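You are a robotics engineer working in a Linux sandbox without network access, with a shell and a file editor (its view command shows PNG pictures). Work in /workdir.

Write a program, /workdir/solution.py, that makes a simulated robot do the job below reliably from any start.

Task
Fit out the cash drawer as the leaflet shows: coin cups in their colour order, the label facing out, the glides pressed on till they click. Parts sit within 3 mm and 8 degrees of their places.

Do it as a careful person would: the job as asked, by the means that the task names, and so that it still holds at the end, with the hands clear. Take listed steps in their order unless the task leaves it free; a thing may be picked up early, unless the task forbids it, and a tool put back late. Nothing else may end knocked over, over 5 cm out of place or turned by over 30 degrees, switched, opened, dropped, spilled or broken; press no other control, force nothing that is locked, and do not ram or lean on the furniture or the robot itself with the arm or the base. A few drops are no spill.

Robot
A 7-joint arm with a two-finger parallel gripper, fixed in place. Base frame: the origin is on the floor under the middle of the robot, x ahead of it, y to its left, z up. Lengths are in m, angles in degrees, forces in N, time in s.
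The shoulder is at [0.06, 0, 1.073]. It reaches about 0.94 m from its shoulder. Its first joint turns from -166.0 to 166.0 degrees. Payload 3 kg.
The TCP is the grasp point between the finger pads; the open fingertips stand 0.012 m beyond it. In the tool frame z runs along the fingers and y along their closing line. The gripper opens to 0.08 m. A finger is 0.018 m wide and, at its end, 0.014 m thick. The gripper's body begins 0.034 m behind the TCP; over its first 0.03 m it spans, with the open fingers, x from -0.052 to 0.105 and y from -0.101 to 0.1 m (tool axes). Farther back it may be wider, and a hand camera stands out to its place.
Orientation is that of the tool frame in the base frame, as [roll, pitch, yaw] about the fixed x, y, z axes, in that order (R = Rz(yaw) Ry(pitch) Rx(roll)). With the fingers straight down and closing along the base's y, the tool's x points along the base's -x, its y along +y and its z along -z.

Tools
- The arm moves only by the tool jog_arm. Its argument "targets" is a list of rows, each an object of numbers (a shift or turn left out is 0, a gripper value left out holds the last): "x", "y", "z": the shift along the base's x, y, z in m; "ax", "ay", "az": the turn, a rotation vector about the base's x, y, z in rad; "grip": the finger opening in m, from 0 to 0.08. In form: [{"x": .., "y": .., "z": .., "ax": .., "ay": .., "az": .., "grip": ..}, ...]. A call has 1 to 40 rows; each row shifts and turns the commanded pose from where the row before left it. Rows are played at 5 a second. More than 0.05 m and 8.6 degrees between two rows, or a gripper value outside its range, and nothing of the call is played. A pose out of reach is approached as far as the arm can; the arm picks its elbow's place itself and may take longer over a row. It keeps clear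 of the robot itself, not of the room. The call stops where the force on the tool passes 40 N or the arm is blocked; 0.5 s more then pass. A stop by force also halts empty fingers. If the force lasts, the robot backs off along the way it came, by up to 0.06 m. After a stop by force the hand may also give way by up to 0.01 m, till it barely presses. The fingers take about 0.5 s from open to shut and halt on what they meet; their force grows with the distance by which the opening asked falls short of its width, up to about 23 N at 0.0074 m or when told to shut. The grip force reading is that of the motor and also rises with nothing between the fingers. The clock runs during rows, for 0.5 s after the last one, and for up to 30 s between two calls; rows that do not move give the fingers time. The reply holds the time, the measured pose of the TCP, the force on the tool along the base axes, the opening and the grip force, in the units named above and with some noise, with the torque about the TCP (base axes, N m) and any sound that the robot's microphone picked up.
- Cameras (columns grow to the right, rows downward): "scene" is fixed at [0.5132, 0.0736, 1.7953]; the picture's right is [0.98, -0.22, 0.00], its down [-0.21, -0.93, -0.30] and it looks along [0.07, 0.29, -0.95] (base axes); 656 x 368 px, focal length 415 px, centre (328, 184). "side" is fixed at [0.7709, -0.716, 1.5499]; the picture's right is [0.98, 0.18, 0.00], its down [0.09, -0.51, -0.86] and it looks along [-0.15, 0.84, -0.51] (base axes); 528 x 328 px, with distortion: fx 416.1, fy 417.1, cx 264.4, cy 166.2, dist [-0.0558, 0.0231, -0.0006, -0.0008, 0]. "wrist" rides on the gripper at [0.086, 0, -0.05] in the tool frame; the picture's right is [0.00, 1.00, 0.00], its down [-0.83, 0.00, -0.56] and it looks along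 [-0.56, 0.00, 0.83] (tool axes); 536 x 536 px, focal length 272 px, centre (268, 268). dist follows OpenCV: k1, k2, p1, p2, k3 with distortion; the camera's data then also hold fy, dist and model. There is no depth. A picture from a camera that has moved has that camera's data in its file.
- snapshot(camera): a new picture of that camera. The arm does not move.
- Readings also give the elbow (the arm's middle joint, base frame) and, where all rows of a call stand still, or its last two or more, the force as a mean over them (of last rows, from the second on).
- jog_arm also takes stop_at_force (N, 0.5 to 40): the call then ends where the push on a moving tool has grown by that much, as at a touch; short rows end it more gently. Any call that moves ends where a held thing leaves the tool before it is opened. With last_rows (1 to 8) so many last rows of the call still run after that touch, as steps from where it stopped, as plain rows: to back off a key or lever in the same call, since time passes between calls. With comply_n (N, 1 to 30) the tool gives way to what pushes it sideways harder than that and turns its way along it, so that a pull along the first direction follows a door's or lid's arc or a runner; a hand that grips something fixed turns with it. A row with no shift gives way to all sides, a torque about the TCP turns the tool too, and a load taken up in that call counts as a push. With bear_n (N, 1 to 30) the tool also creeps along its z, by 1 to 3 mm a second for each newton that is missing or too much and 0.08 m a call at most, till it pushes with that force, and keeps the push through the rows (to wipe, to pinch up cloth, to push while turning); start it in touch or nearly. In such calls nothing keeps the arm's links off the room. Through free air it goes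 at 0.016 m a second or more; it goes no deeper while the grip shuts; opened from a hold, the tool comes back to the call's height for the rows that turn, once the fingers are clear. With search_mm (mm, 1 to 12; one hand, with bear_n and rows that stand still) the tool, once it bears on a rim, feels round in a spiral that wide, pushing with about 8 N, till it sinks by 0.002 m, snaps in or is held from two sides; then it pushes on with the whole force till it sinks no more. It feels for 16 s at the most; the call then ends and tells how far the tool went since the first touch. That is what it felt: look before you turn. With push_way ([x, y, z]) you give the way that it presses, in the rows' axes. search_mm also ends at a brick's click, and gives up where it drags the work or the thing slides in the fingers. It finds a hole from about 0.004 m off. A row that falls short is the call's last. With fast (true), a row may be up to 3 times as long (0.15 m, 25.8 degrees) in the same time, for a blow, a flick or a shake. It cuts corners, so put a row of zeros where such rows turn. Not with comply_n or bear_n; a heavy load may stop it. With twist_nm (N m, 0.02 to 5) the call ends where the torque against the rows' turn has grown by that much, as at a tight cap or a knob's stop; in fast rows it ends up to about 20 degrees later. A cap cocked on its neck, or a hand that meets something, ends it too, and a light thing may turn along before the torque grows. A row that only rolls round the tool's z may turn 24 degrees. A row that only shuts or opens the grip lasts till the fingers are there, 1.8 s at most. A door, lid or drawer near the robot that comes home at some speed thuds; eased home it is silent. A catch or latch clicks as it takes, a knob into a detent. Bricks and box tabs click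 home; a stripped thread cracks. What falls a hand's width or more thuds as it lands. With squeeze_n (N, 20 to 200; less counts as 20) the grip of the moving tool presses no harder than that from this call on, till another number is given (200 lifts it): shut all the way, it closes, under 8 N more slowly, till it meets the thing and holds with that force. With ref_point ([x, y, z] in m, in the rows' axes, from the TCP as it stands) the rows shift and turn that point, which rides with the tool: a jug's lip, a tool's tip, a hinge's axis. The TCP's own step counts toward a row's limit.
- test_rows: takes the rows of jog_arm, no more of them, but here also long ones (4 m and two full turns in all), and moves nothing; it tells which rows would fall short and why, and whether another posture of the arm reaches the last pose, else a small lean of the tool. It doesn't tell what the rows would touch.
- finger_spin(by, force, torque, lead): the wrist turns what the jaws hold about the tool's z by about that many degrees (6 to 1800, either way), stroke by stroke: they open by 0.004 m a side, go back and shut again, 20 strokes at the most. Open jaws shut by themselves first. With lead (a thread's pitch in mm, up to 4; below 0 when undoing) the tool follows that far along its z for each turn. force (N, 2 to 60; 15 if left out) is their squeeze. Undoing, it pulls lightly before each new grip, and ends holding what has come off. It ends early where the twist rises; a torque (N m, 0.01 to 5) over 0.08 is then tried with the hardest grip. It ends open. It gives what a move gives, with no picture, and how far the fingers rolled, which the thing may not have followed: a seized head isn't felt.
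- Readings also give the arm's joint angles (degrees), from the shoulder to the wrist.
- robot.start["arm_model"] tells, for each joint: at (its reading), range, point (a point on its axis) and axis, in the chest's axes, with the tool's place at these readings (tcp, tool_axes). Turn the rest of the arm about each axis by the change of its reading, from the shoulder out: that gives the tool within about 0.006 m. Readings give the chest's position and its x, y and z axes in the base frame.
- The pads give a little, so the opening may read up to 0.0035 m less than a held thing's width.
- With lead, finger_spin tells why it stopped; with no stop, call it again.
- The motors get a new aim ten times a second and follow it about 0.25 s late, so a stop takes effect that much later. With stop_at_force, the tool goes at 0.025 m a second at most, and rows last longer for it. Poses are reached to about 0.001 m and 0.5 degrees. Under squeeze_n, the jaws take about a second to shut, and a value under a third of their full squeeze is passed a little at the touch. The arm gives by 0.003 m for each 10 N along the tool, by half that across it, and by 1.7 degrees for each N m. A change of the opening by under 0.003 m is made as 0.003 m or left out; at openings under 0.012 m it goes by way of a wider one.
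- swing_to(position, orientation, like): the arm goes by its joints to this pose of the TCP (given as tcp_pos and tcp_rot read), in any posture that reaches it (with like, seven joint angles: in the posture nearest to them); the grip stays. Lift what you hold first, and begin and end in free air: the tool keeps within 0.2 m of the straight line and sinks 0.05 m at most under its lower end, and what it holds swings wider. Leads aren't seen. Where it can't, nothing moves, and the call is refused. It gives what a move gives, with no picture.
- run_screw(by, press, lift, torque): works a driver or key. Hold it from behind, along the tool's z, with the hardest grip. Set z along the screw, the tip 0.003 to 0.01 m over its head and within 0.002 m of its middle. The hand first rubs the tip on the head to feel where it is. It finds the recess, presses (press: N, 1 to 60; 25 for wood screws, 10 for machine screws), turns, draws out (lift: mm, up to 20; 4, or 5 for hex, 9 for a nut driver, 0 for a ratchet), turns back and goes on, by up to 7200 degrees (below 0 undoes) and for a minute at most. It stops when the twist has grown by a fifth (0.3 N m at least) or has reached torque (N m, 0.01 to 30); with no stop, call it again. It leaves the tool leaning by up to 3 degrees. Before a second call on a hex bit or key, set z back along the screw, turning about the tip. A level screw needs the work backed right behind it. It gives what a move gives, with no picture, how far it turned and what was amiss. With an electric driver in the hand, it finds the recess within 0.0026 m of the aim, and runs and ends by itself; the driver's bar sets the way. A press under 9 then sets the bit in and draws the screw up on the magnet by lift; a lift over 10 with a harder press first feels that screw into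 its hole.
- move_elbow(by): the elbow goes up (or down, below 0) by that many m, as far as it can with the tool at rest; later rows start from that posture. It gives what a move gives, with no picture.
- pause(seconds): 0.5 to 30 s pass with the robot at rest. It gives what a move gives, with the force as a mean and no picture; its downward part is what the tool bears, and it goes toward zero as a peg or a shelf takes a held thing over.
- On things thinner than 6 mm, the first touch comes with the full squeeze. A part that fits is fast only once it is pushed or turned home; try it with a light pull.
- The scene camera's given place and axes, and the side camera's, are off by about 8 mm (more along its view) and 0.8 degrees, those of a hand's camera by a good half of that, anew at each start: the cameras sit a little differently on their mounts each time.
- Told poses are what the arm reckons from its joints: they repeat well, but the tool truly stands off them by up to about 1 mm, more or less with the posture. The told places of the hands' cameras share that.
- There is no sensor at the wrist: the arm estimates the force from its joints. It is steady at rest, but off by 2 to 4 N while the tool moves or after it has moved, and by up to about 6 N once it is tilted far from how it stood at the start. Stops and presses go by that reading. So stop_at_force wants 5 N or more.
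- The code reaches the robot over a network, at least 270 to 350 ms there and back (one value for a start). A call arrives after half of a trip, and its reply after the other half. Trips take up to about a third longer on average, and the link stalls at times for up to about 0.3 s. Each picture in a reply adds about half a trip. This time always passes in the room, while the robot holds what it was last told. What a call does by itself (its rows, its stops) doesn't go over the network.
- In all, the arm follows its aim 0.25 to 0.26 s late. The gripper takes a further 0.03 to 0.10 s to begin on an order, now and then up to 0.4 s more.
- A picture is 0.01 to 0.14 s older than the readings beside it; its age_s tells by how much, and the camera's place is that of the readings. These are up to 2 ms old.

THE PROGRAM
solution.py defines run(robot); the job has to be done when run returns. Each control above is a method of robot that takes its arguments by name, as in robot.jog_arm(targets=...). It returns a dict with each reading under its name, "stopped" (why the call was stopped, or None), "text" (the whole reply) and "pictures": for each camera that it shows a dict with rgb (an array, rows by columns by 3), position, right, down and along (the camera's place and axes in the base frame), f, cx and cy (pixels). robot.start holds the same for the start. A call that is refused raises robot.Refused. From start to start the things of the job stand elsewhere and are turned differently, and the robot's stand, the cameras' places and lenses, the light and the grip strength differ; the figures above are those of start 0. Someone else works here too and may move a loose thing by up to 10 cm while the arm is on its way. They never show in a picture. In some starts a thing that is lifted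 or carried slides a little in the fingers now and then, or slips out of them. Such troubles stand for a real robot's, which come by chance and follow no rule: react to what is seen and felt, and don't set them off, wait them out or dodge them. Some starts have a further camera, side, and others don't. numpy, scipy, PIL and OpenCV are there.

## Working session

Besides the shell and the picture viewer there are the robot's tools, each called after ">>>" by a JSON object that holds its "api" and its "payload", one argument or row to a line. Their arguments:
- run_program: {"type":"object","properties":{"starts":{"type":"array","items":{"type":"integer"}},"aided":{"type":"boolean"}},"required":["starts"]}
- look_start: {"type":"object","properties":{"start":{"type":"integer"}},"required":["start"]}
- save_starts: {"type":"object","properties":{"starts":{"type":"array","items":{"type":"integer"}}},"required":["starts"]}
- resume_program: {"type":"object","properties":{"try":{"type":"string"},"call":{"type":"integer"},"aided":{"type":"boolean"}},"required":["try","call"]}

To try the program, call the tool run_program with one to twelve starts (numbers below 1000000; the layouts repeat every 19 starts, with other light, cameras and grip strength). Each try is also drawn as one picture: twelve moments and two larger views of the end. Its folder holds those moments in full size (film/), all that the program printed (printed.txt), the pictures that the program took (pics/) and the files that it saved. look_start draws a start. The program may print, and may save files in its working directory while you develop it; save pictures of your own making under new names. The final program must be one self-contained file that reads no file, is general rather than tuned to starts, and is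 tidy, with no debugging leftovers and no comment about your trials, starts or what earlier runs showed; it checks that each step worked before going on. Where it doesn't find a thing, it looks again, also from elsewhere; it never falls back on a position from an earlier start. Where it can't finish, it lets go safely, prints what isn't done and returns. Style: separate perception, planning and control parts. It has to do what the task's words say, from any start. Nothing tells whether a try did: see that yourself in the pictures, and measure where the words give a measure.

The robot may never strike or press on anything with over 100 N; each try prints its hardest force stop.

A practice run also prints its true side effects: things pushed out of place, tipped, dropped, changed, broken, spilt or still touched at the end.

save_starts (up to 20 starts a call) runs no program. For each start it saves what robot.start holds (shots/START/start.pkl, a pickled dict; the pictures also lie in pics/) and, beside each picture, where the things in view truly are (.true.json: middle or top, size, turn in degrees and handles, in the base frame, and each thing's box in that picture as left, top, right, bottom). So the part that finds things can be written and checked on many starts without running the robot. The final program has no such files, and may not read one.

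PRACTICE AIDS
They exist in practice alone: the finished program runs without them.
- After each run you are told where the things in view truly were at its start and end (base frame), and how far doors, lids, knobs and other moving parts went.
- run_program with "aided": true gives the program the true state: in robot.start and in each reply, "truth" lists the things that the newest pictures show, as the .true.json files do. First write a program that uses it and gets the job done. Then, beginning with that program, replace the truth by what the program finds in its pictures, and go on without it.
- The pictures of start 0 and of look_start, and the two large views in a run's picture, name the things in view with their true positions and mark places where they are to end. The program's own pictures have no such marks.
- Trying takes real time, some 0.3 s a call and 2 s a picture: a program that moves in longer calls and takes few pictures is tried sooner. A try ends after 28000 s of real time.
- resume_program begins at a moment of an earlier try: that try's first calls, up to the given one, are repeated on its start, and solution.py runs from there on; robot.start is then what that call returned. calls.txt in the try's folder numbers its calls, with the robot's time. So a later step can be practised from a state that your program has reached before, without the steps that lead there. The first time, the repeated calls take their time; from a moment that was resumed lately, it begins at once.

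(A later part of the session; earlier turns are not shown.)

```bash
cd /workdir && cat src/00_head.py src/25_kinds.py src/70_arm.py src/45_colours.py src/35_search.py
```

```text
"""Fits out the cash drawer as its leaflet shows.

The program has four parts: the shapes of the things, perception (finding those shapes in
pictures), planning (grasps that the arm can reach and that touch nothing) and control (the arm
and the steps of the job).
"""

import collections
import contextlib
import dataclasses
import functools
import itertools
import math

import cv2
import numpy as np
from scipy.ndimage import map_coordinates
from scipy.optimize import least_squares
from scipy.spatial import ConvexHull, cKDTree
from scipy.spatial.transform import Rotation


class Setback(Exception):
    """A step did not work."""
@dataclasses.dataclass(eq=False)
class Kind:
    """A kind of part: how it looks, where the kit keeps it, how it is held and how it is fitted."""

    name: str
    shape: Shape
    store: tuple         # the side of the drawer on which its board lies: x0, x1, y0, y1
    levels: tuple        # the heights at which its foot may stand
    period: float        # the turn after which it is the same again; 0 if it is round
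    places: list         # its places in the drawer
    grip: tuple          # the point by which it is held
    headings: tuple      # the ways that the hand may face there
    width: float         # its width between the fingers
    tips: float          # the fingertips stay above this height on it
    sway: tuple          # how far it may be turned in the hand, about the tool's axes
    mouth: float         # the height of its foot at which it enters its place
    play: float          # how well it has to be lined up there
    entered: float       # the height of its foot below which it may be let go
    push: float = 0.0    # the force with which it is pressed home; 0 if it just stands there
    crown: tuple = ()    # the point at which it is pressed
    paints: tuple = ()   # the colours that its main body may have
    sag: float = 0.0     # how far it leans about its x on its board
    leeway: float = 0.0  # how much higher it may be gripped where there is little room
    lowest: float = 0.0  # the height of its foot at which the fingers come down on the drawer
    lead: tuple = ()     # a way in, corner first and along the walls: x, y, height of its foot, turn about y
    pinches: tuple = ()  # how it can be gripped after a fall: point, closing directions, width

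    @property
    def corners(self):
        return np.vstack(self.shape.corners)

    def samples(self):
        """Its corners, and points between them."""
        return np.vstack([np.linspace(a, a[np.linalg.norm(a[:, None] - a, axis=2).argmax(1)], 8).reshape(-1, 3)
                          for a in self.shape.corners])

    @property
    def size(self):
        return np.ptp(self.corners, axis=0)

    @property
    def middle(self):
        """The middle of its main body."""
        return (self.shape.corners[0].min(0) + self.shape.corners[0].max(0)) / 2

    @property
    def is_plate(self):
        return self.size[1] < 3

    @property
    def is_long(self):
        return self.size[0] > 150

    @property
    def is_loose(self):
        return len(self.levels) > 1


LEFT, RIGHT, AHEAD = (-480, -170, -270, 170), (175, 440, -270, 150), (-170, 170, -250, -145)
IN_SLOT, LOOSE, ALL_ROUND = (5,), (0, 6, 12, 18), tuple(range(0, 360, 10))
SLOT_DEPTH = 13.0
ACROSS = circle(1, 0)[:12]

LONG_DIVIDER = Kind(
    "long divider", divider_shape(142, CROSS_GUIDES), LEFT, IN_SLOT, 180, [upright(0, LONG_GUIDE, FLOOR)],
    grip=(0, 0, 28), headings=(0, 180), width=2, tips=16, sway=(0.15, 0.3, 0.1),
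    mouth=RIM, play=0.5, entered=17, push=10, crown=(36, 0, 44), leeway=12)
CROSS_DIVIDER = Kind(
    "cross divider", divider_shape(99), LEFT, IN_SLOT, 360, [upright(x, 0, FLOOR, 90) for x in CROSS_GUIDES],
    grip=(-20, 0, 28), headings=(0,), width=2, tips=16, sway=(0.15, 0.3, 0.1),
    mouth=RIM, play=0.5, entered=17, push=10, crown=(0, 0, 44), leeway=12)
WEIGHT = Kind(
    "note weight", weight_shape(), RIGHT, LOOSE, 360, [upright(x, PIN_ROW, FLOOR) for x in CELLS],
    grip=(0, 0, 31), headings=ALL_ROUND, width=14, tips=5, sway=(0.3, 1.2, 3),
    mouth=45, play=0.5, entered=28, paints=("brass",), leeway=4,
    pinches=(*(((0, 0, z), ACROSS, 14) for z in (16, 26, 33)), *(((0, y, 1), [Z], 2) for y in (-25, -45, -65))))
CUP = Kind(
    "coin cup", cup_shape(), RIGHT, LOOSE, 180, [upright(x, -73.75, FLOOR) for x in CELLS],
    grip=(0, 0, 34), headings=(90, 270), width=3, tips=15, sway=(0.3, 0.7, 0.3),
    mouth=RIM, play=0.6, entered=26, paints=("red", "yellow", "green", "blue"), leeway=6,
    pinches=(*(((x, 0, 20), [Y], 44) for x in (-18, 0, 18)), *(((0, y, 20), [X], 60) for y in (-10, 10)),
             *(((x, y, 17), [Z], 33.4) for x, y in grid((-20, 20), (-12, 12))), *(((0, y, 45), [X], 3) for y in (-10, 10))))
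LOCK = Kind(
    "lock", lock_shape(), AHEAD, (0, *IN_SLOT, 12, 18), 360, [upright(*POCKET, 23)],
    grip=(0, 0, 42), headings=(0, 180), width=3.6, tips=32.5, sway=(0.2, 0.7, 0.2),
    mouth=RIM, play=0.3, entered=40, push=20, crown=(0, 0, 44), paints=("brass",),
    pinches=(((0, 0, 10), [X], 30), ((0, 0, 22), [X], 30), ((0, -2.75, 20), [Y], 19.5), ((0, 0, 41), [Y], 3.6)))
LABEL = Kind(
    "label", label_shape(), AHEAD, IN_SLOT, 360, [upright(*HOLDER, 18.6)],
    grip=(0, 0, 35), headings=(0, 180), width=2, tips=20, sway=(0.2, 0.5, 0.2),
    mouth=RIM + 2.5, play=0.45, entered=35.5, push=15, crown=(0, 0, 38), lowest=RIM + 13.5 - 35,
    lead=((1.5, -0.9, 49.5, -5), (1.5, 0.5, 46.5, -5), (1.5, 0.5, 43.3, -5), (-0.8, 0.5, 43.3, -5),
          (-0.7, 0.5, 39.5, -4), (0, 0, 36, 0)))
PULL = Kind(
    "pull", pull_shape(), AHEAD, IN_SLOT, 360, [upright(*SOCKETS, 17.15)],
    grip=(0, -16.5, 25), headings=(90,), width=71.8, tips=14.5, sway=(1, 2, 0.5),
    mouth=37.2, play=0.4, entered=28, push=20, crown=(0, -6, 29.25), sag=3)
GLIDE = Kind(
    "glide", glide_shape(), LEFT, LOOSE, 0, [upright(*stud, RIM) for stud in STUDS],
    grip=(0, 0, 12), headings=ALL_ROUND, width=16, tips=1.3, sway=(0.3, 1.5, 0.01),
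    mouth=61, play=0.45, entered=57.5, push=20, crown=(0, 0, 12), paints=("white",), leeway=3,
    pinches=(((0, 0, 6), ACROSS, 16), ((0, 0, 6), [Z], 12)))
KINDS = (LONG_DIVIDER, CROSS_DIVIDER, WEIGHT, CUP, LOCK, LABEL, PULL, GLIDE)
# ----------------------------------------------------------------------------
# Control: the arm
# ----------------------------------------------------------------------------

class Arm:
    """Moves the tool and keeps the newest readings."""

    def __init__(self, robot):
        self.robot, self.clicks = robot, 0
        self._read(robot.start)

    def _read(self, reply):
        self.tool = pose(1000 * np.array(reply["tcp_pos"]))
        self.tool[:3, :3] = Rotation.from_euler("xyz", reply["tcp_rot"], degrees=True).as_matrix()
        self.opening = 1000 * reply["opening"]
        self.force = np.array(reply.get("mean force", reply["force"]))
        self.joints = reply["joint angles"]
        self.stopped = reply["stopped"]
        self.clicks += "heard:" in reply["text"] and any(sound in reply["text"].split("heard:")[1] for sound in ("snap", "click"))

    def follow(self, poses, **options):
        """Goes through the poses, one a row; tells whether it came to the end."""
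        at = self.tool
        for first in range(0, len(poses), 40):
            rows = []
            for T in poses[first:first + 40]:
                way, at = change(at, T), T
                rows.append(dict(zip(("x", "y", "z", "ax", "ay", "az"), map(float, np.r_[way[:3] / 1000, np.radians(way[3:])]))))
            self._read(self.robot.jog_arm(targets=rows, **options))
            if self.stopped:
                return False
        return True

    def move(self, goal, length, **options):
        return self.follow(steps(self.tool, goal, length), **options)

    def steer(self, goal, length, **options):
        """Like move, but leaves the smallest errors alone, since the joints stick and then jump."""
        way, axes = change(self.tool, goal), np.array([unit(goal[:2, 3]), unit(goal[1::-1, 3] * (-1, 1))])
        aside = axes @ way[:2]
        way[:2] = aside * np.select([abs(aside) < 0.25, abs(aside) < 1.5], [0, 0.65], 1) @ axes
        way[3:] *= abs(way[3:]) > 0.3
        return self.move(moved(self.tool, way), length, **options)

    def grip(self, opening):
        if abs(opening - self.opening) > 1 or self.stopped:
            self._read(self.robot.jog_arm(targets=[{"grip": opening / 1000}]))

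    def feel(self, width, force):
        """Bears down and feels round for a hole."""
        self._read(self.robot.jog_arm(targets=[{"z": 0.0}] * 5, bear_n=force, search_mm=width, push_way=[0, 0, -1]))

    def rest(self, seconds=0.5):
        self._read(self.robot.pause(seconds=seconds))

    def raise_elbow(self):
        if abs(self.joints[2]) > 20:
            self._read(self.robot.move_elbow(by=0.15))

    def picture(self, camera="wrist"):
        self.rest()
        data = self.robot.snapshot(camera=camera)["pictures"][camera]
        return Picture(data, self.tool, self.opening) if camera == "wrist" else Picture(data)
# ----------------------------------------------------------------------------
# Perception: colours, and the leaflet
# ----------------------------------------------------------------------------

# For each colour: its range of hue, its range of saturation, and its least brightness.
PAINTS = {"red": (335, 378, 0.35, 1, 0.03), "yellow": (38, 70, 0.38, 1, 0.03), "green": (80, 170, 0.22, 1, 0.03),
          "blue": (195, 255, 0.28, 1, 0.03), "brass": (33, 52, 0.48, 1, 0.1), "white": (0, 361, 0, 0.22, 0.35)}


def painted(rgb, name, strictness=1.0):
    """Which of the white-balanced pixels have a colour."""
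    hsv = cv2.cvtColor((rgb / 255).astype(np.float32).reshape(-1, 1, 3), cv2.COLOR_RGB2HSV).reshape(rgb.shape)
    (low, high, least, most, darkest), (hue, saturation, value) = PAINTS[name], np.moveaxis(hsv, -1, 0)
    return ((hue - low) % 360 < high - low) & (saturation >= least * strictness) & (saturation <= most) & (value > darkest)


def surface_colours(pictures, T, points, others=()):
    """The colours at those of a thing's points that show in the pictures."""
    points = apply(T, points)
    return np.vstack([p.colours(points)[p.shows(points, others)] for p in pictures])


def paint_of(pictures, kind, T, others, white):
    """Which of its kind's colours a part's main body shows at this pose, or None."""
    core = kind.middle + grid(*[span(0.3, 0.15)] * 3) * np.ptp(kind.shape.corners[0], axis=0)
    colours = surface_colours(pictures, T, core, others) / white
    share, name = max((painted(colours, name).mean(), name) for name in kind.paints) if len(colours) else (0, None)
    return name if share > 0.3 else None


def outshines_ground(picture, middle):
    """Whether what the picture shows at a glide's middle is whiter than all round it."""
    across = np.linalg.svd((middle - picture.eye)[None])[2][1:]
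    inner, outer = (picture.colours(middle + circle(radius, 0)[:, :2] @ across).min(1) for radius in (4.5, 13))
    return np.percentile(inner, 75) > 1.12 * np.percentile(outer, 65)


def bore_is_on_top(pictures, T, others):
    """Whether the pictures show a glide's dark bore at the end that this pose takes for its top."""
    votes = 0.0
    for picture in pictures:
        facing = unit(apply(inverse(T), picture.eye))[2]
        middle, rim = (surface_colours([picture], T, circle(radius, 12 * (facing > 0), 8), others) for radius in (1, 5))
        if abs(facing) > 0.25 and len(middle) and len(rim):
            votes += facing * (0.75 - np.median(middle) / max(np.median(rim), 1))
    return votes > 0


def leaflet_patches(picture, drawer, mask):
    """The largest patches of a mask that lie on the leaflet, as (how far right, centre, area)."""
    mask = cv2.morphologyEx(mask.astype(np.uint8), cv2.MORPH_CLOSE, np.ones((3, 3)))
    _, _, stats, centres = cv2.connectedComponentsWithStats(mask)
    eye, rays, areas = apply(inverse(drawer), picture.eye), picture.rays(centres) @ drawer[:3, :3], stats[:, 4]
    keep = np.flatnonzero(LEAFLET.hides(eye + 1000 * rays, eye) & (areas > 20) & (areas < 3000))
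    return [(rays[i, 0] / rays[i, 1], centres[i], areas[i]) for i in keep[np.argsort(-areas[keep])][:7]]


def read_cup_order(picture, drawer, white):
    """The cups' colours from left to right in the leaflet's drawings of the drawer, or None."""
    smooth = cv2.GaussianBlur(picture.rgb.astype(np.float32), (0, 0), 1.0) / white
    votes = collections.Counter()
    for strictness in (0.7, 1.0, 1.3):
        masks = {name: painted(smooth, name, strictness) & (smooth.max(2) > 20) for name in CUP.paints}
        patches = [[(*patch, name) for patch in leaflet_patches(picture, drawer, mask)] for name, mask in masks.items()]
        for row in itertools.product(*patches):
            _, centres, areas, names = zip(*sorted(row, key=lambda patch: patch[0]))
            gaps = np.diff(centres, axis=0)
            pitch = np.linalg.norm(gaps.mean(0))
            even = np.linalg.norm(gaps - gaps.mean(0), axis=1).max() < 0.25 * pitch
            if even and max(areas) < 2.2 * min(areas) and pitch < 1.9 * math.sqrt(np.mean(areas)):
                votes[names] += sum(areas)
    order, weight = (votes.most_common(1) or [(None, 0)])[0]
    return order if weight > 0.75 * sum(votes.values()) else None


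def print_on(pictures, T):
    """How strongly print shows on the front of a label at this pose."""
    points = apply(T, grid(span(17, 0.7), [-1], np.arange(17, 24)))
    marks = [0.0]
    for picture in pictures:
        if unit(apply(inverse(T), picture.eye))[1] < -0.2 and picture.shows(points).all():
            tone = np.log(picture.colours(points)[:, 1] + 8).reshape(-1, 7)
            marks.append(abs(tone[4:] - tone[:-4]).mean())
    return max(marks)
def sweep(pictures, shape, frame, region, levels, yaws, cell, blur, count=6, others=(), apart=(12, 12)):
    """The likeliest upright poses of a shape in a region (x0, x1, y0, y1) of a frame, by its edges.

    Gives (evidence, pose) pairs, the best first, that lie this far apart along the shape's x or y.
    """
    pad = int(np.linalg.norm(np.vstack(shape.corners)[:, :2], axis=1).max() / cell) + 3
    xs, ys = (low + cell * np.arange(-pad, int((high - low) / cell) + 1 + pad) for low, high in (region[:2], region[2:]))
    nx, ny, ground = len(xs) - 2 * pad, len(ys) - 2 * pad, grid(xs, ys, [0]).reshape(len(xs), len(ys), 3)
    storey = max(cell, 3.0)

    @functools.cache
    def layer(picture, height):
        points = apply(frame, ground + height * storey * Z)
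        shown = picture.shows(points[::2, ::2].reshape(-1, 3), others).reshape(points[::2, ::2].shape[:2])
        pixels = picture.project(points)
        runs = [(picture.project(points + 0.1 * axis) - pixels).astype(np.float32) for axis in frame[:3, :3].T]
        return pixels, runs, shown.repeat(2, 0).repeat(2, 1)[:len(xs), :len(ys)]

    @functools.cache
    def response(picture, height, heading, light):
        pixels, runs, shown = layer(picture, height)
        run = runs[2] if heading is None else math.cos(heading) * runs[0] + math.sin(heading) * runs[1]
        return np.where(shown, picture.contrast(pixels, unit(run[..., ::-1] * (1, -1)), light, blur) - 0.25, 0).astype(np.float32)

    best, choice = np.full((nx, ny), -np.inf), np.zeros((nx, ny, 2))
    for yaw in yaws:
        turn = upright(0, 0, 0, yaw)
        middle = frame @ upright(np.mean(region[:2]), np.mean(region[2:]), np.mean(levels), yaw)
        marks = []
        for picture in pictures:
            points, tangents, lights = shape.outline(apply(inverse(middle), picture.eye))
            pick = np.unique(np.linspace(0, len(points) - 1, 90).astype(int))
            for point, tangent, light in zip(apply(turn, points[pick]), apply(turn, tangents[pick]), lights[pick]):
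                half, step = divmod(round(math.atan2(tangent[1], tangent[0]) * 8 / math.pi), 8)
                heading, sense = (None, np.sign(tangent[2])) if abs(tangent[2]) > 0.7 else (step * math.pi / 8, (-1) ** half)
                marks.append((picture, point[2], heading, light * sense, *(pad + np.round(point[:2] / cell).astype(int))))
        for level in levels:
            total = np.zeros((nx, ny), np.float32)
            for picture, z, heading, light, i, j in marks:
                total += response(picture, round((level + z) / storey), heading, light)[i:i + nx, j:j + ny]
            total *= len(pictures) / len(marks)
            choice[total > best] = level, yaw
            best = np.maximum(best, total)
    found, places = [], ground[pad:pad + nx, pad:pad + ny]
    while len(found) < count and best.max() > 0:
        i, j = np.unravel_index(best.argmax(), best.shape)
        T = upright(*places[i, j, :2], *choice[i, j])
        found.append((best[i, j], frame @ T))
        best[(abs(apply(inverse(T), places)[..., :2]) < apart).all(-1)] = 0
    return found


def settle(pictures, shape, T, prior, others=(), reaches=(4, 2.5, 2), pivot=(0, 0, 0)):
    """Refines a shape's pose; prior is its spread along and about the shape's own axes. Gives the pose and the fit."""
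    def placement(x):
        return [T @ about(pivot, x)] * len(pictures)

    fit = fit_edges([(picture, shape, others) for picture in pictures], placement, np.maximum(prior, 1e-3), reaches=reaches)
    return placement(fit.x)[0], fit


def faintest(pictures, shape, T, others):
    """The least contrast that a shape's outline has in those of the pictures that should show most of it."""
    sightings = [Sighting(picture, shape, T, others) for picture in pictures]
    return min((s.scores(T[None], 0.8)[0] for s in sightings if len(s.points) >= 24), default=0.25)
```

```bash
cd /workdir && cat src/30_pictures.py dev/more.py dev/hooks.py; cat dev/reg.py dev/reg2.py; cat dev/q7.py
```

```text
# ----------------------------------------------------------------------------
# Perception: pictures, and fitting shapes to their edges
# ----------------------------------------------------------------------------

GAMMA = 2.2


class Picture:
    """A camera picture with its pose and, for the hand camera, the hand that shows in it."""

    def __init__(self, data, tool=None, opening=None):
        self.rgb = np.asarray(data["rgb"])
        self.size = np.array(self.rgb.shape[1::-1])
        u, _, vt = np.linalg.svd(np.c_[data["right"], data["down"], data["along"]])
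        self.told = np.eye(4)
        self.told[:3, :3] = u @ vt
        self.told[:3, 3] = 1000 * np.asarray(data["position"])
        self.camera = self.told
        self.focal = np.array([data["f"], data.get("fy", data["f"])])
        self.centre = np.array([data["cx"], data["cy"]]) - 0.5
        self.distortion = data.get("dist")
        self.tool, self.opening = tool, opening
        self.blockers = [] if tool is None else [(finger_shape(opening), tool)]
        self.tone = np.sqrt(self.rgb.astype(np.float32) + 8) * 16
        self.linear = (self.rgb.astype(np.float32) + 8) ** GAMMA
        self._gradients = {}

    def mounted(self, correction):
        """Applies the correction of the camera's mount."""
        self.camera = self.told @ correction
        return self

    @property
    def eye(self):
        return self.camera[:3, 3]

    def pixels(self, local):
        """Pixels of points given in the camera's frame."""
        n = local[..., :2] / np.maximum(local[..., 2:], 1e-3)
        if self.distortion is not None:
            r2 = np.minimum((n ** 2).sum(-1, keepdims=True), 1.5)
            n = n * (1 + self.distortion[0] * r2 + self.distortion[1] * r2 ** 2)
        return n * self.focal + self.centre

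    def project(self, points):
        return self.pixels(apply(inverse(self.camera), points))

    def rays(self, pixels):
        n = (np.asarray(pixels, float) - self.centre) / self.focal
        return np.concatenate([n, np.ones_like(n[..., :1])], -1) @ self.camera[:3, :3].T

    def on_level(self, pixels, z):
        """Where the rays through the pixels meet the level z."""
        rays = self.rays(pixels)
        return self.eye + rays * (z - self.eye[2]) / np.minimum(rays[..., 2:], -1e-6)

    def inside(self, pixels, border=5):
        return ((pixels > border) & (pixels < self.size - 1 - border)).all(-1)

    def shows(self, points, others=()):
        """Which points lie in the picture with neither the hand nor the other things before them."""
        shown = self.inside(self.project(points))
        for shape, T in itertools.chain(self.blockers, others):
            back = inverse(T)
            shown[shown] = ~shape.hides(apply(back, points[shown]), apply(back, self.eye), shape.margin)
        return shown

    def colours(self, points):
        """The colours at points of the base frame."""
        px = self.project(points).astype(np.float32).reshape(-1, points.shape[-2], 2)
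        return cv2.remap(self.rgb, px, None, cv2.INTER_LINEAR).reshape(points.shape).astype(np.float32)

    def gradients(self, blur):
        """Products of the colour gradients (xx, xy, yy), and the gradient of brightness."""
        if blur not in self._gradients:
            smooth = cv2.GaussianBlur(self.tone, (0, 0), blur)
            gx, gy = (cv2.Sobel(smooth, cv2.CV_32F, *d) / 8 for d in ((1, 0), (0, 1)))
            self._gradients[blur] = (np.dstack([(a * b).mean(2) for a, b in ((gx, gx), (gx, gy), (gy, gy))]),
                                     np.dstack([gx.mean(2), gy.mean(2)]))
        return self._gradients[blur]

    def contrast(self, pixels, normals, lights, blur):
        """From 0 to 1: how clearly an edge with these normals and lights passes through the pixels."""
        px = pixels.astype(np.float32).reshape(-1, pixels.shape[-2], 2)
        g, slope = (cv2.remap(m, px, None, cv2.INTER_LINEAR).reshape(pixels.shape[:-1] + (-1,))
                    for m in self.gradients(blur))
        nx, ny = normals[..., 0], normals[..., 1]
        across = g[..., 0] * nx * nx + 2 * g[..., 1] * nx * ny + g[..., 2] * ny * ny
        clear = np.sqrt(np.maximum(across - 2 * (g[..., 0] + g[..., 2] - across), 0))
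        clear = np.where(lights * (slope[..., 0] * nx + slope[..., 1] * ny) < 0, 0.1 * clear, clear)
        return clear / (clear + 6.0 / (0.8 + blur))

    def edges_near(self, pixels, normals, lights, reach):
        """For each pixel, the distance along its normal to the edge that stands out, and its strength."""
        taps = span(reach + 1.5, 0.5)
        along = normals[:, ::-1] * (1, -1)
        px = (pixels[:, None, None] + taps[:, None, None] * normals[:, None, None]
              + span(2, 1)[:, None] * along[:, None, None])
        samples = cv2.remap(self.linear, px.astype(np.float32).reshape(len(px), -1, 2), None,
                            cv2.INTER_CUBIC, borderMode=cv2.BORDER_REPLICATE)
        profile = samples.reshape(len(px), len(taps), -1, 3).mean(2)
        rise = (profile[:, 4:] - profile[:, :-4] + profile[:, 3:-1] - profile[:, 1:-3]) / 3
        slope, taps = np.sqrt((rise ** 2).mean(2)), taps[3:-3]
        left, mid, right = slope[:, :-2], slope[:, 1:-1], slope[:, 2:]
        level = np.maximum(profile[:, 3:-3].mean(2), 1.0)
        merit = np.where((mid >= left) & (mid > right), mid, 0) * 8 / GAMMA * level ** (0.5 / GAMMA - 1)
        merit[lights[:, None] * rise[:, 1:-1].sum(2) < 0] = 0
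        best = (np.sqrt(merit) * np.exp(-0.5 * (taps / (0.8 * reach)) ** 2)).argmax(1)
        left, mid, right, merit = (a[np.arange(len(px)), best] for a in (left, mid, right, merit))
        fine = 0.25 * (left - right) / np.minimum(left - 2 * mid + right, -1e-6)
        return taps[best] + np.clip(fine, -0.25, 0.25), merit


class Sighting:
    """The part of a shape's outline that shows in a picture when the shape stands at a pose."""

    def __init__(self, picture, shape, T, others=()):
        self.picture = picture
        points, tangents, lights = shape.outline(apply(inverse(T), picture.eye))
        self.total = len(points)
        shown = picture.shows(apply(T, points), others)
        self.points, self.tangents, self.lights = points[shown], tangents[shown], lights[shown]

    def image(self, T):
        """Pixels and their normals for a pose, or for a stack of poses, in the base frame."""
        local = inverse(self.picture.camera) @ T
        R, t = np.swapaxes(local[..., :3, :3], -1, -2), local[..., None, :3, 3]
        pixels = self.picture.pixels(self.points @ R + t)
        run = self.picture.pixels((self.points + 0.1 * self.tangents) @ R + t) - pixels
        return pixels, unit(run[..., ::-1] * (1, -1))

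    def scores(self, poses, blur):
        """Mean edge contrast along the outline for each pose."""
        if len(self.points) == 0:
            return np.zeros(len(poses))
        chunks = np.array_split(poses, 1 + len(poses) * len(self.points) // 200000)
        return np.concatenate([self.picture.contrast(*self.image(c), self.lights, blur).mean(1) for c in chunks])

    def match(self, T, reach):
        """Pairs the outline with the nearest edges of the picture."""
        self.pixels, self.normals = self.image(T)
        self.distance, self.strength = np.zeros(0), np.zeros(0)
        if len(self.points):
            self.distance, self.strength = self.picture.edges_near(self.pixels, self.normals, self.lights, reach)
        self.weight = np.clip((self.strength - 1.0) / 4.0, 0, 1)
        return self

    def misfit(self, T):
        pixels = self.picture.pixels(apply(inverse(self.picture.camera) @ T, self.points))
        return ((pixels - self.pixels) * self.normals).sum(1) - self.distance


class Fit:
    """What a fit found: its parameters, their covariance, and how much of the outline lay on edges."""

    def __init__(self, x, covariance, good):
        self.x, self.covariance = x, covariance
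        self.count, self.support = int(good.sum()), good.sum() / max(len(good), 1)
        self.merit = self.support ** 2 * self.count


def fit_edges(views, placement, prior, start=None, reaches=(4, 2.5, 2)):
    """Finds the parameters that lay shapes on the pictures' edges.

    views are (picture, shape, hiding things); placement(x) gives one pose for each of them;
    prior is the spread that each parameter is expected to have about zero.
    """
    prior = np.asarray(prior, float)
    x = np.zeros(len(prior)) if start is None else np.array(start, float)
    for reach in reaches:
        seen = [Sighting(p, shape, T, others).match(T, reach)
                for (p, shape, others), T in zip(views, placement(x))]

        def misfit(at):
            return np.concatenate([s.misfit(T) for s, T in zip(seen, placement(at))])

        trust = np.concatenate([s.weight for s in seen])
        error = misfit(x)
        J = np.stack([(misfit(x + 0.01 * e) - error) / 0.01 for e in np.eye(len(x))], 1)
        step = np.zeros(len(x))
        for scale in np.geomspace(reach / 2, reach / 4, 8):
            w = 2.0 * trust / (1 + ((error + J @ step) / scale) ** 2) ** 2
            H = J.T @ (J * w[:, None]) + np.diag(prior ** -2)
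            step = -np.linalg.solve(H, J.T @ (w * error) + x / prior ** 2)
        x, error = x + step, error + J @ step
    return Fit(x, np.linalg.inv(H), (abs(error) < 1.0) & (trust > 0.2))
def _loc(T): return inverse(_ST['job'].bench.drawer)@T
def _truth(part):
    tr=_ST['robot'].truth
    if not tr: return ''
    L=tr if isinstance(tr,list) else sum([v for v in tr.values() if isinstance(v,list)],[])
    c=np.vstack(part.kind.shape.corners); mid=apply(part.pose,(c.min(0)+c.max(0))/2); D=_ST['job'].bench.drawer
    L=[t for t in L if isinstance(t,dict) and 'centre' in t and part.kind.name.split()[-1] in t['name']]
    if not L: return ''
    t=min(L,key=lambda t:np.linalg.norm(1000*np.array(t['centre'])-mid))
    return f"est-true {(mid-1000*np.array(t['centre']))@D[:3,:3]} tilt {t['tilt']}"
def _ov(*it): _SH[-1].setdefault('overlay',[]).extend(it)
_fits=[]
_wrap(_G,'fit_edges',lambda r,*a,**k:_fits.append(r))
def _refit(f):
    def g(s,part,picture):
        b=part.pose; _fits.clear(); r=f(s,part,picture); _ov((part.kind.name,part.pose))
        log('  refit',part.kind.name,r,_six(inverse(b)@part.pose),[(round(x.support,2),x.count) for x in _fits],_truth(part)); return r
    return g
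Bench.refit=_refit(Bench.refit)
def _inhand(f):
    def g(s,part,picture,held):
        _fits.clear(); r=f(s,part,picture,held); _ov((part.kind.name,picture.tool@r))
        log('  in_hand',_six(inverse(held)@r),[(round(x.support,2),x.count) for x in _fits],_truth(dataclasses.replace(part,pose=picture.tool@r))); return r
    return g
Bench.in_hand=_inhand(Bench.in_hand)
def _din(r,s,p):
    _ov(('drawer',r)); at=p.tool[:3,3].copy(); at[2]=s.drawer[2,3]+50; q=apply(inverse(s.drawer),at)
    log('  drawer_in',apply(inverse(s.drawer)@r,q)-q,turn_of(inverse(s.drawer)@r),round(_fits[-1].support,2),_fits[-1].count)
_wrap(Bench,'drawer_in',_din)
_wrap(Hand,'press',lambda r,s,p,f:log('  PRESSED',p.kind.name,f,np.round(r,2)))
_wrap(Job,'secure',lambda r,s,p,g,c:log('  SECURE',p.kind.name,r,_six(inverse(g)@p.pose)))
for _n in ('travel','sight','measure','set_down'): _wrap(Hand,_n,lambda *a:0)
_wrap(Job,'fetch',lambda *a:0)
_wrap(Hand,'set_down',lambda r,s,T:log('  SET DOWN',_six(_loc(T))))
_wrap(Job,'look_round',lambda r,s,k,*a:log('  REVIEW',k.name,np.round(a),[('*'*int(p.fallen),_loc(p.pose)[:3,3].round().astype(int).tolist()) for p in s.bench.spare(k)],'missing',[q.name for q in KINDS if s.bench.missing(q)]))
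_wrap(Hand,'lower',lambda r,s,p,*a:log('  INSERTED',s.part.kind.name,_six(inverse(p)@s.arm.tool@s.held)))
_wrap(Hand,'take',lambda r,s,p,g,w:log('  TAKEN',p.kind.name,p.colour,_six(_loc(p.pose)),'heading',round(wrap(yaw_of(_loc(s.arm.tool))+180)),'lean',round(180-tilt_of(s.arm.tool)),_six(s.held@g)))
_wrap(Job,'survey',lambda r,s:log('  SURVEY',s.order,len(s.bench.parts)))
_wrap(Planner,'righting',lambda r,s,p:log('  RIGHTING',p.kind.name,'tilt',round(tilt_of(p.pose)),'at',r[0][:3,3].round(),'w',r[1],'leans',round(180-tilt_of(p.pose@r[0])),round(180-tilt_of(r[2])),'left',round(tilt_of(r[2]@inverse(r[0]))),_loc(r[2])[:3,3].round()))
def _fl(r,ps,m,k,seed,o):
    for d in _SH[-len(ps):]: d.setdefault('overlay',[]).append((k.name,r[0])); d['seed']=seed
    log('  LYING',k.name,'pics',len(_SH)-len(ps),_loc(r[0]@pose(k.middle))[:3,3].round(),'tilt',round(tilt_of(r[0])),round(r[1].support,2),r[1].count,_truth(Part(k,r[0])))
_wrap(_G,'find_lying',_fl)
_wrap(Bench,'traces',lambda r,s,*a:log('  TRACES',[(c,apply(inverse(s.drawer),p).round().astype(int).tolist()) for c,p in r]))


# ---- dev hooks
import pickle as _pk, time as _time
_LOG=open('log.txt','w'); _SH=[]; _ST={}
np.set_printoptions(suppress=True,linewidth=200,precision=2)
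def log(*a): print(*a,file=_LOG,flush=True)
class _Robot:
    def __init__(s,r): s.r=r; s.start=r.start; s.Refused=r.Refused; s.n=0; s.clock=0; s.truth=None
    def __getattr__(s,name):
        def call(**k):
            out=getattr(s.r,name)(**k); s.n+=1; s.clock=out.get('clock',s.clock)
            if name=='snapshot':
                s.truth=out.get('truth'); j=_ST.get('job'); arm=_ST.get('arm')
                d=dict(out['pictures'][k['camera']]); d.update(camera=k['camera'],call=s.n,truth=s.truth,tool=arm.tool,opening=arm.opening,joints=arm.joints)
                if j: d.update(mount=j.bench.mount,drawer=j.bench.drawer,parts=[(p.kind.name,p.pose.copy(),p.fitted) for p in j.bench.parts])
                _SH.append(d); log(f'[{s.n}] pic {len(_SH)-1} t={s.clock} q={arm.joints}')
            elif name!='pause' or 'sound' in out['text']:
                extra=[l for l in out['text'].split('\n') if not any(l.startswith(w) for w in ('clock','tcp_','force','wrist_t','opening','finger_f','joint','elbow','chest','mean force','truth'))]
                j=_ST.get('job'); at=''
                if j and j.bench.drawer is not None and 'tcp_pos' in out: at=apply(inverse(j.bench.drawer),1000*np.array(out['tcp_pos']))
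                log(f'[{s.n}] {name}',len(k.get('targets',())),{a:b for a,b in k.items() if a!='targets'} or '',at,'F',out.get('force'),'op',out.get('opening'),' | '.join(extra)[:300])
            return out
        return call
def _wrap(owner,name,after):
    f=owner[name] if isinstance(owner,dict) else getattr(owner,name)
    def g(*a,**k):
        try: r=f(*a,**k)
        except Setback as e:
            log('  SETBACK in',name,e); raise
        after(r,*a,**k); return r
    if isinstance(owner,dict): owner[name]=g
    else: setattr(owner,name,g)
def _six(T): return np.r_[T[:3,3],turn_of(T)]
_G=globals()
_wrap(Arm,'__init__',lambda r,s,*a:_ST.update(arm=s))
_wrap(Job,'__init__',lambda r,s,*a:_ST.update(job=s))
_wrap(_G,'calibrate',lambda r,s,g:log('  calib',len(s),_six(r[0]),r[1][:3,3],round(yaw_of(r[1]),3)))
_wrap(_G,'catch_drawer',lambda r,p,g,room:log('  catch',r and (_six(inverse(g)@r[0]),round(r[1].support,2),r[1].count)))
_wrap(_G,'spot_drawer',lambda r,*a:log('  spot',[(T[:3,3].round(),round(yaw_of(T))) for T in r[:3]]))
#MORE
_run=run
def run(robot):
    t=_time.process_time(); R=_ST['robot']=_Robot(robot)
    try: _run(R)
    except Exception:
        import traceback; log(traceback.format_exc()); print(traceback.format_exc()[-600:])
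    finally:
        j=_ST.get('job'); _pk.dump(dict(shots=_SH,start={k:v for k,v in robot.start.items() if k!='pictures'},mount=j and j.bench.mount,drawer=j and j.bench.drawer),open('data.pkl','wb')); log('cpu',_time.process_time()-t)
from lib import *
def truths(shots):
    seen={}
    for d in shots:
        tr=d.get('truth') or []
        L=tr if isinstance(tr,list) else sum([v for v in tr.values() if isinstance(v,list)],[])
        for t in L:
            if isinstance(t,dict) and 'centre' in t: seen[(t['name'],tuple(np.round(t['centre'],2)))]=t
    return list(seen.values())
def survey(run):
    R=pickle.load(open(f'/workdir/runs/{run}/data.pkl','rb'))
    W=[d for d in R['shots'] if d['camera']=='wrist'][:12]
    P=[Picture(d,d['tool'],d['opening']).mounted(R['mount']) for d in W]
    b=Bench(P[0]); b.drawer=R['drawer']; b.mount=R['mount']; P=P[2:]; b.balance(P[0])
    pics={AHEAD:[P[0],P[1],P[9]],RIGHT:[P[3],P[4]],LEFT:[P[6],P[7]],LEAFLET:[P[5]]}
    return b,pics,truths(W[2:])
def check(b,L):
    out=[f'MISSING {k.name}' for k in KINDS if b.missing(k)]
    for p in b.parts:
        c=p.kind.corners; mid=apply(p.pose,(c.min(0)+c.max(0))/2)
        M=[t for t in L if p.kind.name.split()[-1] in t['name']]
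        if not M: continue
        t=min(M,key=lambda t:np.linalg.norm(1000*np.array(t['centre'])-mid)); e=(mid-1000*np.array(t['centre']))@b.drawer[:3,:3]
        if np.linalg.norm(e)>4 and p.kind is not GLIDE or p.kind is CUP and p.colour not in t['name']: out.append(f'{p.kind.name} {p.colour or ""} {e.round(1)}')
    return out
if __name__=='__main__':
    runs=sys.argv[1:] or [r for r in sorted(os.listdir('/workdir/runs')) if r>='015' and os.path.exists(f'/workdir/runs/{r}/data.pkl') and r[:3]!='018']
    for run in runs:
        b,pics,L=survey(run)
        for k in KINDS: b.search(k,pics[k.store],k.store)
        print(run,len(L),check(b,L),flush=True)
from reg import *
import re
for run in sys.argv[1:]:
    b,pics,L=survey(run)
    for k in KINDS: b.search(k,pics[k.store],k.store)
    res=check(b,L); order=read_cup_order(pics[LEAFLET][0],b.drawer,b.white); del pics
    R=pickle.load(open(f'/workdir/runs/{run}/data.pkl','rb')); bad=[]; n=0; i=None; ok={}
    for l in open(f'/workdir/runs/{run}/log.txt'):
        m=re.search(r'pic (\d+)',l)
        if m: i=int(m.group(1))
        if l.startswith('  refit') and ' True' in l: ok[i]=1
    for i in ok:
        d=R['shots'][i]; name,T=d['overlay'][0]; k=KIND[name]
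        if not k.paints or run>='020' and k is GLIDE: continue
        p=Picture(d,d['tool'],d['opening']).mounted(R['mount']); part=Part(k,T); b.parts=[part]; n+=1
        _,fit=settle([p],k.shape,T,(1,1,.4,0,0,1),b.things(part))
        if not b.believable(part,[p],fit,part): bad.append((i,name,round(fit.support,2),paint_of([p],k,T,b.things(part),b.white)))
    print(run,res,'' if order==('yellow','red','green','blue') else order,n,bad,flush=True)
from reg import *
import time
for run in sys.argv[1:]:
    b,pics,L=survey(run); R,P=load_run(run); P=P[-6:]
    d=[d for d in R['shots'] if d.get('parts')][0]
    b.parts=[Part(KIND[n],T) for n,T,f in d['parts'] if 'div' in n or n in('pull','label')]
    D=inverse(b.drawer); t0=time.time()
    for (x,y),pp in zip(((300,-60),(0,40),(-325,-50)),(P[:2],P[2:4],P[4:])):
        b.review(pp,(x - 220, min(x + 220, RIGHT[1]), max(y - 220, RIGHT[2]), y + 220))
    print(run,round(time.time()-t0))
    pl=Planner(Reach(R['start']),b)
    b.spots=[T[:3,3]+13*Z*('div' in n) for n,T,f in d['parts'] if n in('note weight','coin cup','glide')]
    for p in b.parts[6:]:
        c=p.kind.corners; s=''; t0=time.time()
        if p.kind.stands:
            try:
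                g,T=pl.righting(p); s=f'pick {180-tilt_of(g):.0f} place {180-tilt_of(T):.0f} left {tilt_of(T@inverse(g)@p.kind.fall):.0f} at {apply(D,T[:3,3]).round()} {time.time()-t0:.1f}s'
            except Setback as e: s=f'NO {time.time()-t0:.1f}s'
        print('  ',p.kind.name,p.colour,FALLEN.index(p.kind)+1 if p.kind.stands else 0,apply(D@p.pose,(c.min(0)+c.max(0))/2).round(),round(tilt_of(p.pose)),s,flush=True)
    mont([draw(p,[(q.kind.shape,q.pose) for q in b.parts[6:]],1.2,crop=(0,110,536,536)) for p in P[::2]],3,f'/workdir/view/{run}.png')
```

```bash
cd /workdir && cat dev/lib.py dev/ed.py && cat dev/x_drop.py dev/x_right.py dev/restore.py dev/xlib.py && ls runs | tail -50 | tr '\n' ' '
```

```text
import glob, pickle, sys, os
_src=''.join(open(f).read()+'\n\n' for f in sorted(glob.glob('/workdir/src/[0-9]*.py')))
open('/workdir/dev/_all.py','w').write(_src)
exec(compile(_src,'/workdir/dev/_all.py','exec'))
KIND={k.name:k for k in KINDS}
np.set_printoptions(suppress=True,linewidth=200,precision=2)
def tool_of(p):
    T=np.eye(4); T[:3,:3]=Rotation.from_euler('xyz',p['rot'],degrees=True).as_matrix(); T[:3,3]=1000*np.array(p['tcp']); return T
def load_shots(run):
    out=[]
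    for p in pickle.load(open(run+'/shots.pkl','rb')):
        q=Picture(p,tool_of(p),p['opening']*1000); q.name=p['name']; q.O=p['O']*1000; q.truth=p.get('truth'); out.append(q)
    return out
def draw(pic,items,scale=3,crop=None,pad=25,flip=True,label=None):
    px=[]
    for it in items:
        s=Sighting(pic,*it); px.append(s.image(it[1])[0])
    if crop is None:
        a=np.vstack(px+[np.zeros((0,2))]); crop=(0,0,*pic.size) if len(a)==0 else (*np.maximum(a.min(0)-pad,0).astype(int),*np.minimum(a.max(0)+pad,pic.size).astype(int))
    if scale>20: scale=scale/max(crop[2]-crop[0],crop[3]-crop[1])
    im=cv2.resize(pic.rgb[crop[1]:crop[3],crop[0]:crop[2],::-1],None,fx=scale,fy=scale,interpolation=cv2.INTER_CUBIC)
    for a,c in zip(px,itertools.cycle([(0,0,255),(0,255,0),(255,0,255),(255,255,0)])):
        for q in (a-crop[:2]+.5)*scale-.5: cv2.circle(im,tuple((q*16).round().astype(int)),13,c,-1,cv2.LINE_AA,4)
    if flip: im=np.ascontiguousarray(im[::-1,::-1])
    if label is not None: cv2.putText(im,str(label),(3,13),0,.45,(0,255,255),1)
    return im
def mont(ims,cols,out='/workdir/view/a.png'):
    h=max(i.shape[0] for i in ims); w=max(i.shape[1] for i in ims)
    ims=[cv2.copyMakeBorder(i,0,h-i.shape[0]+2,0,w-i.shape[1]+2,cv2.BORDER_CONSTANT) for i in ims]
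    while len(ims)%cols: ims.append(np.zeros_like(ims[0]))
    cv2.imwrite(out,np.vstack([np.hstack(ims[r:r+cols]) for r in range(0,len(ims),cols)]))
def parametric(build,P,views,prior=2.0,reaches=(5,3,2,2),quiet=False,free=None,mount=None):
    """offline: fit named dimensions. build(dict)->Shape; views: (picture,T or func(P)->T,others).
    free=(mm,deg): per-view camera errors kept in picture.err; mount: dict with 'M' refined too"""
    from scipy.spatial import cKDTree
    names=list(P); x0=np.array([P[k] for k in names],float); x=x0.copy(); n=len(x); nv=len(views)
    for p,_,_ in views:
        if not hasattr(p,'err'): p.err=np.zeros(6)
    for reach in reaches:
        if mount is not None:
            for p,_,_ in views: p.camera=p.told@mount['M']@offset(p.err)
        def outl(xx):
            d=dict(zip(names,xx)); return build(type('g',(),d)),d
        sh,d=outl(x); seen=[]; Ts=[]
        for p,T,o in views:
            TT=T(d) if callable(T) else T; Ts.append(TT); seen.append(Sighting(p,sh,TT,o).match(TT,reach))
        err=np.concatenate([-s.distance for s in seen]); tr=np.concatenate([s.weight for s in seen]); J=[]
        for e in np.eye(n):
            sh2,d2=outl(x+1e-3*e); col=[]; sh2.solids=[]
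            for s,(p,T,o) in zip(seen,views):
                TT=T(d2) if callable(T) else T
                if not len(s.points): continue
                pts=sh2.outline(apply(inverse(TT),p.eye))[0]; dd,i=cKDTree(pts).query(s.points)
                col.append(np.where(dd<.02,((p.project(apply(TT,pts[i]))-s.pixels)*s.normals).sum(1)/1e-3,0))
            J.append(np.concatenate(col))
        J=np.array(J).T; pr=np.full(n,prior); cur=x-x0
        if free:
            B=np.zeros((len(err),6*nv+6)); k=0
            for j,(s,T) in enumerate(zip(seen,Ts)):
                c=s.picture.camera; m=len(s.points)
                for a,e in enumerate(np.eye(6)):
                    B[k:k+m,6*j+a]=B[k:k+m,6*nv+a]=(s.misfit(c@inverse(offset(.01*e))@inverse(c)@T)-s.misfit(T))/.01
                k+=m
            J=np.c_[J,B]; pr=np.r_[pr,np.tile(np.repeat(free,3),nv),np.repeat(mount.get('sd',(3,.3)),3)]; cur=np.r_[cur,np.concatenate([p.err for p,_,_ in views]),np.zeros(6)]
        step=np.zeros(len(pr))
        for sc in np.geomspace(reach/2,reach/3,6):
            w=tr/(1+((err+J@step)/sc)**2)**2; H=J.T@(J*w[:,None])+np.diag(pr**-2.)
            step=-np.linalg.solve(H,J.T@(w*err)+cur/pr**2)
        x=x+step[:n]
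        if free:
            for j,(p,_,_) in enumerate(views): p.err=p.err+step[n+6*j:n+6*j+6]
            mount['M']=mount['M']@offset(step[-6:])
    if mount is not None:
        for p,_,_ in views: p.camera=p.told@mount['M']@offset(p.err)
    sd=np.sqrt(np.diag(np.linalg.inv(H)))
    if not quiet: print(' '.join(f'{k}={a:.2f}'+(f'({b:.1f})' if b>.15 else '') for k,a,b in zip(names,x,sd)),'| med',np.median(abs(err[tr>.5])).round(2))
    return dict(zip(names,x))
def load_run(run):
    f=glob.glob(f'/workdir/runs/{run}/data.pkl')[0]; R=pickle.load(open(f,'rb')); P=[]
    for d in R['shots']:
        p=Picture(d,d['tool'],d['opening']).mounted(R['mount']) if d['camera']=='wrist' else Picture(d)
        p.d=d; P.append(p)
    return R,P
def sub(f,a,b):
    f='/workdir/src/'+f.removesuffix('.py')+'.py'; s=open(f).read(); assert s.count(a)==1,(f,a,s.count(a)); open(f,'w').write(s.replace(a,b))
def add(f,t):
    f='/workdir/src/'+f; open(f,'a').write(t)
def _run(robot):
    job=Job(robot); job.survey(); hand,arm,b=job.hand,job.arm,job.bench
    rng=np.random.default_rng(int(abs(b.drawer[0,3])*10)%1000)
    plan=[(WEIGHT,(-70,30)),(WEIGHT,None),(WEIGHT,None),(CUP,(80,20)),(CUP,None),(CUP,None),(CUP,(290,150)),(GLIDE,(-300,170)),(GLIDE,None),(GLIDE,(0,-60)),(GLIDE,None),(LOCK,(-430,-120))]
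    for kind,at in plan:
        try:
            part=job.find(kind,None); h=job.planner.hold(part,part.pose,None)
            if not h: part.fitted=True; continue
            hand.sight(part,h[0]); hand.take(part,h[0])
            loc=apply(inverse(b.drawer),arm.tool[:3,3]); xy=at or loc[:2]
            for _ in range(200):
                T=b.drawer@hand_pose((*xy,100),rng.uniform(0,360),rng.uniform(25,50))
                T=shifted(T,(b.drawer[2,3]+88-apply(T@hand.held,kind.corners)[:,2].min())*Z)
                if job.reach.allows(T,10) and job.planner.clearance(apply(T,hand_points(30)),part)>10 and job.planner.clearance(apply(T@hand.held,kind.corners),part)>10: break
            else: T=shifted(arm.tool,70*Z)
            hand.travel(T); arm.grip(kind.opening+10); hand.part=None; arm.rest(1.0)
            part.fitted=True; part.pose=b.drawer@upright(0,0,-500); log('DROPPED',kind.name,xy)
        except Setback as e:
            log('ERR',e); hand.part=None; part.fitted=True; arm.grip(40); hand.rise(40)
    for x,y in ((300,-60),(0,40),(-325,-50)):
        for heading in (90,10 if x>0 else 180): hand.look((x,y,20),heading,280,-15)
def _run(robot):
    name={1:'020_start1',3:'020_start3',2:'020_start2'}
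    for n in name.values():
        R=_pk.load(open(f'/workdir/runs/{n}/data.pkl','rb'))
        if np.linalg.norm(R['shots'][-1]['tool'][:3,3]-1000*np.array(robot.start['tcp_pos']))<3: break
    job=_restore(robot,n,-1); hand,arm,b=job.hand,job.arm,job.bench; log(n)
    d=[d for d in R['shots'] if d.get('parts')][0]; K={k.name:k for k in KINDS}
    b.parts=[Part(K[n],T) for n,T,f in d['parts'] if 'div' in n or n in('pull','label')]
    b.spots=[T[:3,3] for n,T,f in d['parts'] if n in('note weight','coin cup','glide')]
    P=[Picture(d,d['tool'],d['opening']).mounted(b.mount) for d in R['shots'][-6:]]
    for (x,y),pp,kinds in zip(((300,-60),(0,40),(-325,-50)),(P[:2],P[2:4],P[4:]),((WEIGHT,CUP),(WEIGHT,GLIDE),(LOCK,GLIDE))):
        for k in kinds: b.search(k,pp,(x - 220, min(x + 220, RIGHT[1]), max(y - 220, RIGHT[2]), y + 220),True)
    for rnd in range(2):
      for part in [p for p in b.parts if p.kind.stands]:
        log('RIGHT',part.kind.name,FALLEN.index(part.kind),_six(_loc(part.pose)))
        try:
            for _ in range(3):
                grip,tool=job.planner.righting(part); log('PLAN',round(180-tilt_of(grip)),round(180-tilt_of(tool)),round(tilt_of(tool@inverse(grip)@part.kind.fall)),_loc(tool)[:3,3])
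                if hand.sight(part,grip):
                    hand.take(part,grip); hand.picture(); hand.stand_up(tool); break
            b.parts.remove(part); x,y=_loc(arm.tool)[:2,3]
            pics=[hand.look((x,y,20),h,280,-15) for h in (90,10 if x>0 else 180)]
            b.search(part.kind.sort,pics,(x-70,x+70,y-70,y+70),True); q=b.parts[-1]
            log('RESULT',q.kind.name,'fallen' if q.kind.stands else 'upright',_six(_loc(q.pose)),_truth(q))
        except Setback as e:
            log('ERR',e); hand.withdraw()

def _restore(robot,runname,shot,hold=None):
    R=_pk.load(open(f'/workdir/runs/{runname}/data.pkl','rb')); d=R['shots'][shot]
    robot.start['arm_model']=R['start']['arm_model']; robot.start.setdefault('pictures',{})
    job=Job.__new__(Job); job.arm,job.reach=Arm(robot),Reach(R['start']); job.cameras=['scene','wrist']
    job.bench=b=Bench(Picture(d,d['tool'],d['opening'])); job.planner=Planner(job.reach,b); job.hand=Hand(job.arm,job.planner); _ST['job']=job
    b.mount,b.drawer=R['mount'],R['drawer']; K={k.name:k for k in KINDS}; job.order=('yellow','red','green','blue')
    w=[s for s in R['shots'] if s['camera']=='wrist'][2]; b.balance(Picture(w,w['tool'],w['opening']).mounted(b.mount))
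    b.parts=[Part(K[n],T,None,f) for n,T,f in d['parts']]
    if hold:
        n,T=[o for o in d['overlay'] if o[0]==hold][0]
        part=min(b.spare(K[n]),key=lambda p:np.linalg.norm(p.pose[:3,3]-T[:3,3])); part.home=part.pose
        job.hand.part,job.hand.held=part,inverse(d['tool'])@T
    return job
import numpy as np, pickle
from scipy.spatial.transform import Rotation as Rot
C=np.sqrt(.5)
S=np.array([[C,C,0],[-C,C,0],[0,0,1]])
def ori(phi,pitch=0):
    a=np.radians(phi); l=np.array([np.cos(a),np.sin(a),0]); z=np.array([0,0,-1.]); x=-l
    R=np.c_[x,np.cross(z,x),z]
    return S@R@Rot.from_euler('y',pitch,degrees=True).as_matrix()
class X:
    def __init__(s,robot,O):
        s.robot=robot; s.r=robot.start; s.O=np.array(O,float); s.shots=[]
        R=S.T@Rot.from_euler('xyz',s.r['tcp_rot'],degrees=True).as_matrix()
        s.phi=np.degrees(np.arctan2(-R[1,0],-R[0,0])); s.phi=(s.phi+60)%360-60
    def pos(s): return S.T@(np.array(s.r['tcp_pos'])-s.O)
    def seg(s,p,R,step=.04,**kw):
        r=s.r; p0=np.array(r['tcp_pos']); R0=Rot.from_euler('xyz',r['tcp_rot'],degrees=True)
        d=s.O+S@np.array(p)-p0; w=(Rot.from_matrix(R)*R0.inv()).as_rotvec()
        n=min(40,int(max(1,np.ceil(np.linalg.norm(d)/step),np.ceil(np.degrees(np.linalg.norm(w))/8))))
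        rows=[dict(x=d[0]/n,y=d[1]/n,z=d[2]/n,ax=w[0]/n,ay=w[1]/n,az=w[2]/n)]*n
        s.r=s.robot.jog_arm(targets=rows,**kw)
        if s.r['stopped']: print('STOP',s.r['stopped'])
    def go(s,p,phi,pitch=0,**kw):
        if abs(phi-s.phi)>150: s.seg(s.pos(),ori((phi+s.phi)/2,0))
        s.seg(p,ori(phi,pitch),**kw); s.phi=phi
    def grip(s,g,**kw):
        s.r=s.robot.jog_arm(targets=[dict(grip=g)],**kw)
    def snap(s,name,cam='wrist'):
        s.r=s.robot.pause(seconds=.5)
        r=s.robot.snapshot(camera=cam); p=dict(r['pictures'][cam]); p['name']=name; p['tcp']=s.r['tcp_pos']; p['rot']=s.r['tcp_rot']; p['O']=s.O; p['truth']=r.get('truth'); p['q']=s.r['joint angles']; p['opening']=s.r['opening']
        s.shots.append(p); print(len(s.shots)-1,name,s.pos().round(4),s.r['tcp_rot'],s.r['joint angles'])
        return p
    def look(s,name,p,phi,pitch=0):
        s.go(p,phi,pitch); return s.snap(name)
    def save(s): pickle.dump(s.shots,open('shots.pkl','wb'))
def origin(robot):
    T=robot.start['truth']
    c=np.array([t['centre'] for t in T if t['name']=='drawer pull'][0]); c[2]=0
    return c
007_start1 007_start2 007_start3 007_start4 007_start5 007_start6 007_start7 007_start8 008_start0 009_start0 009_start10 010_start10 011_start10 012_start10 013_start10 014_start10 015_start0 015_start20 015_start21 015_start22 015_start25 015_start4 016_start11 017_start1 017_start11 017_start2 017_start3 017_start5 017_start6 018_start11 019_start12 019_start13 019_start15 019_start7 019_start8 019_start9 020_start1 020_start2 020_start3 021_start3 022_start1 023_start4 023_start5 023_start6 024_start14 024_start16 024_start17 024_start18 024_start26 024_start32 
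```

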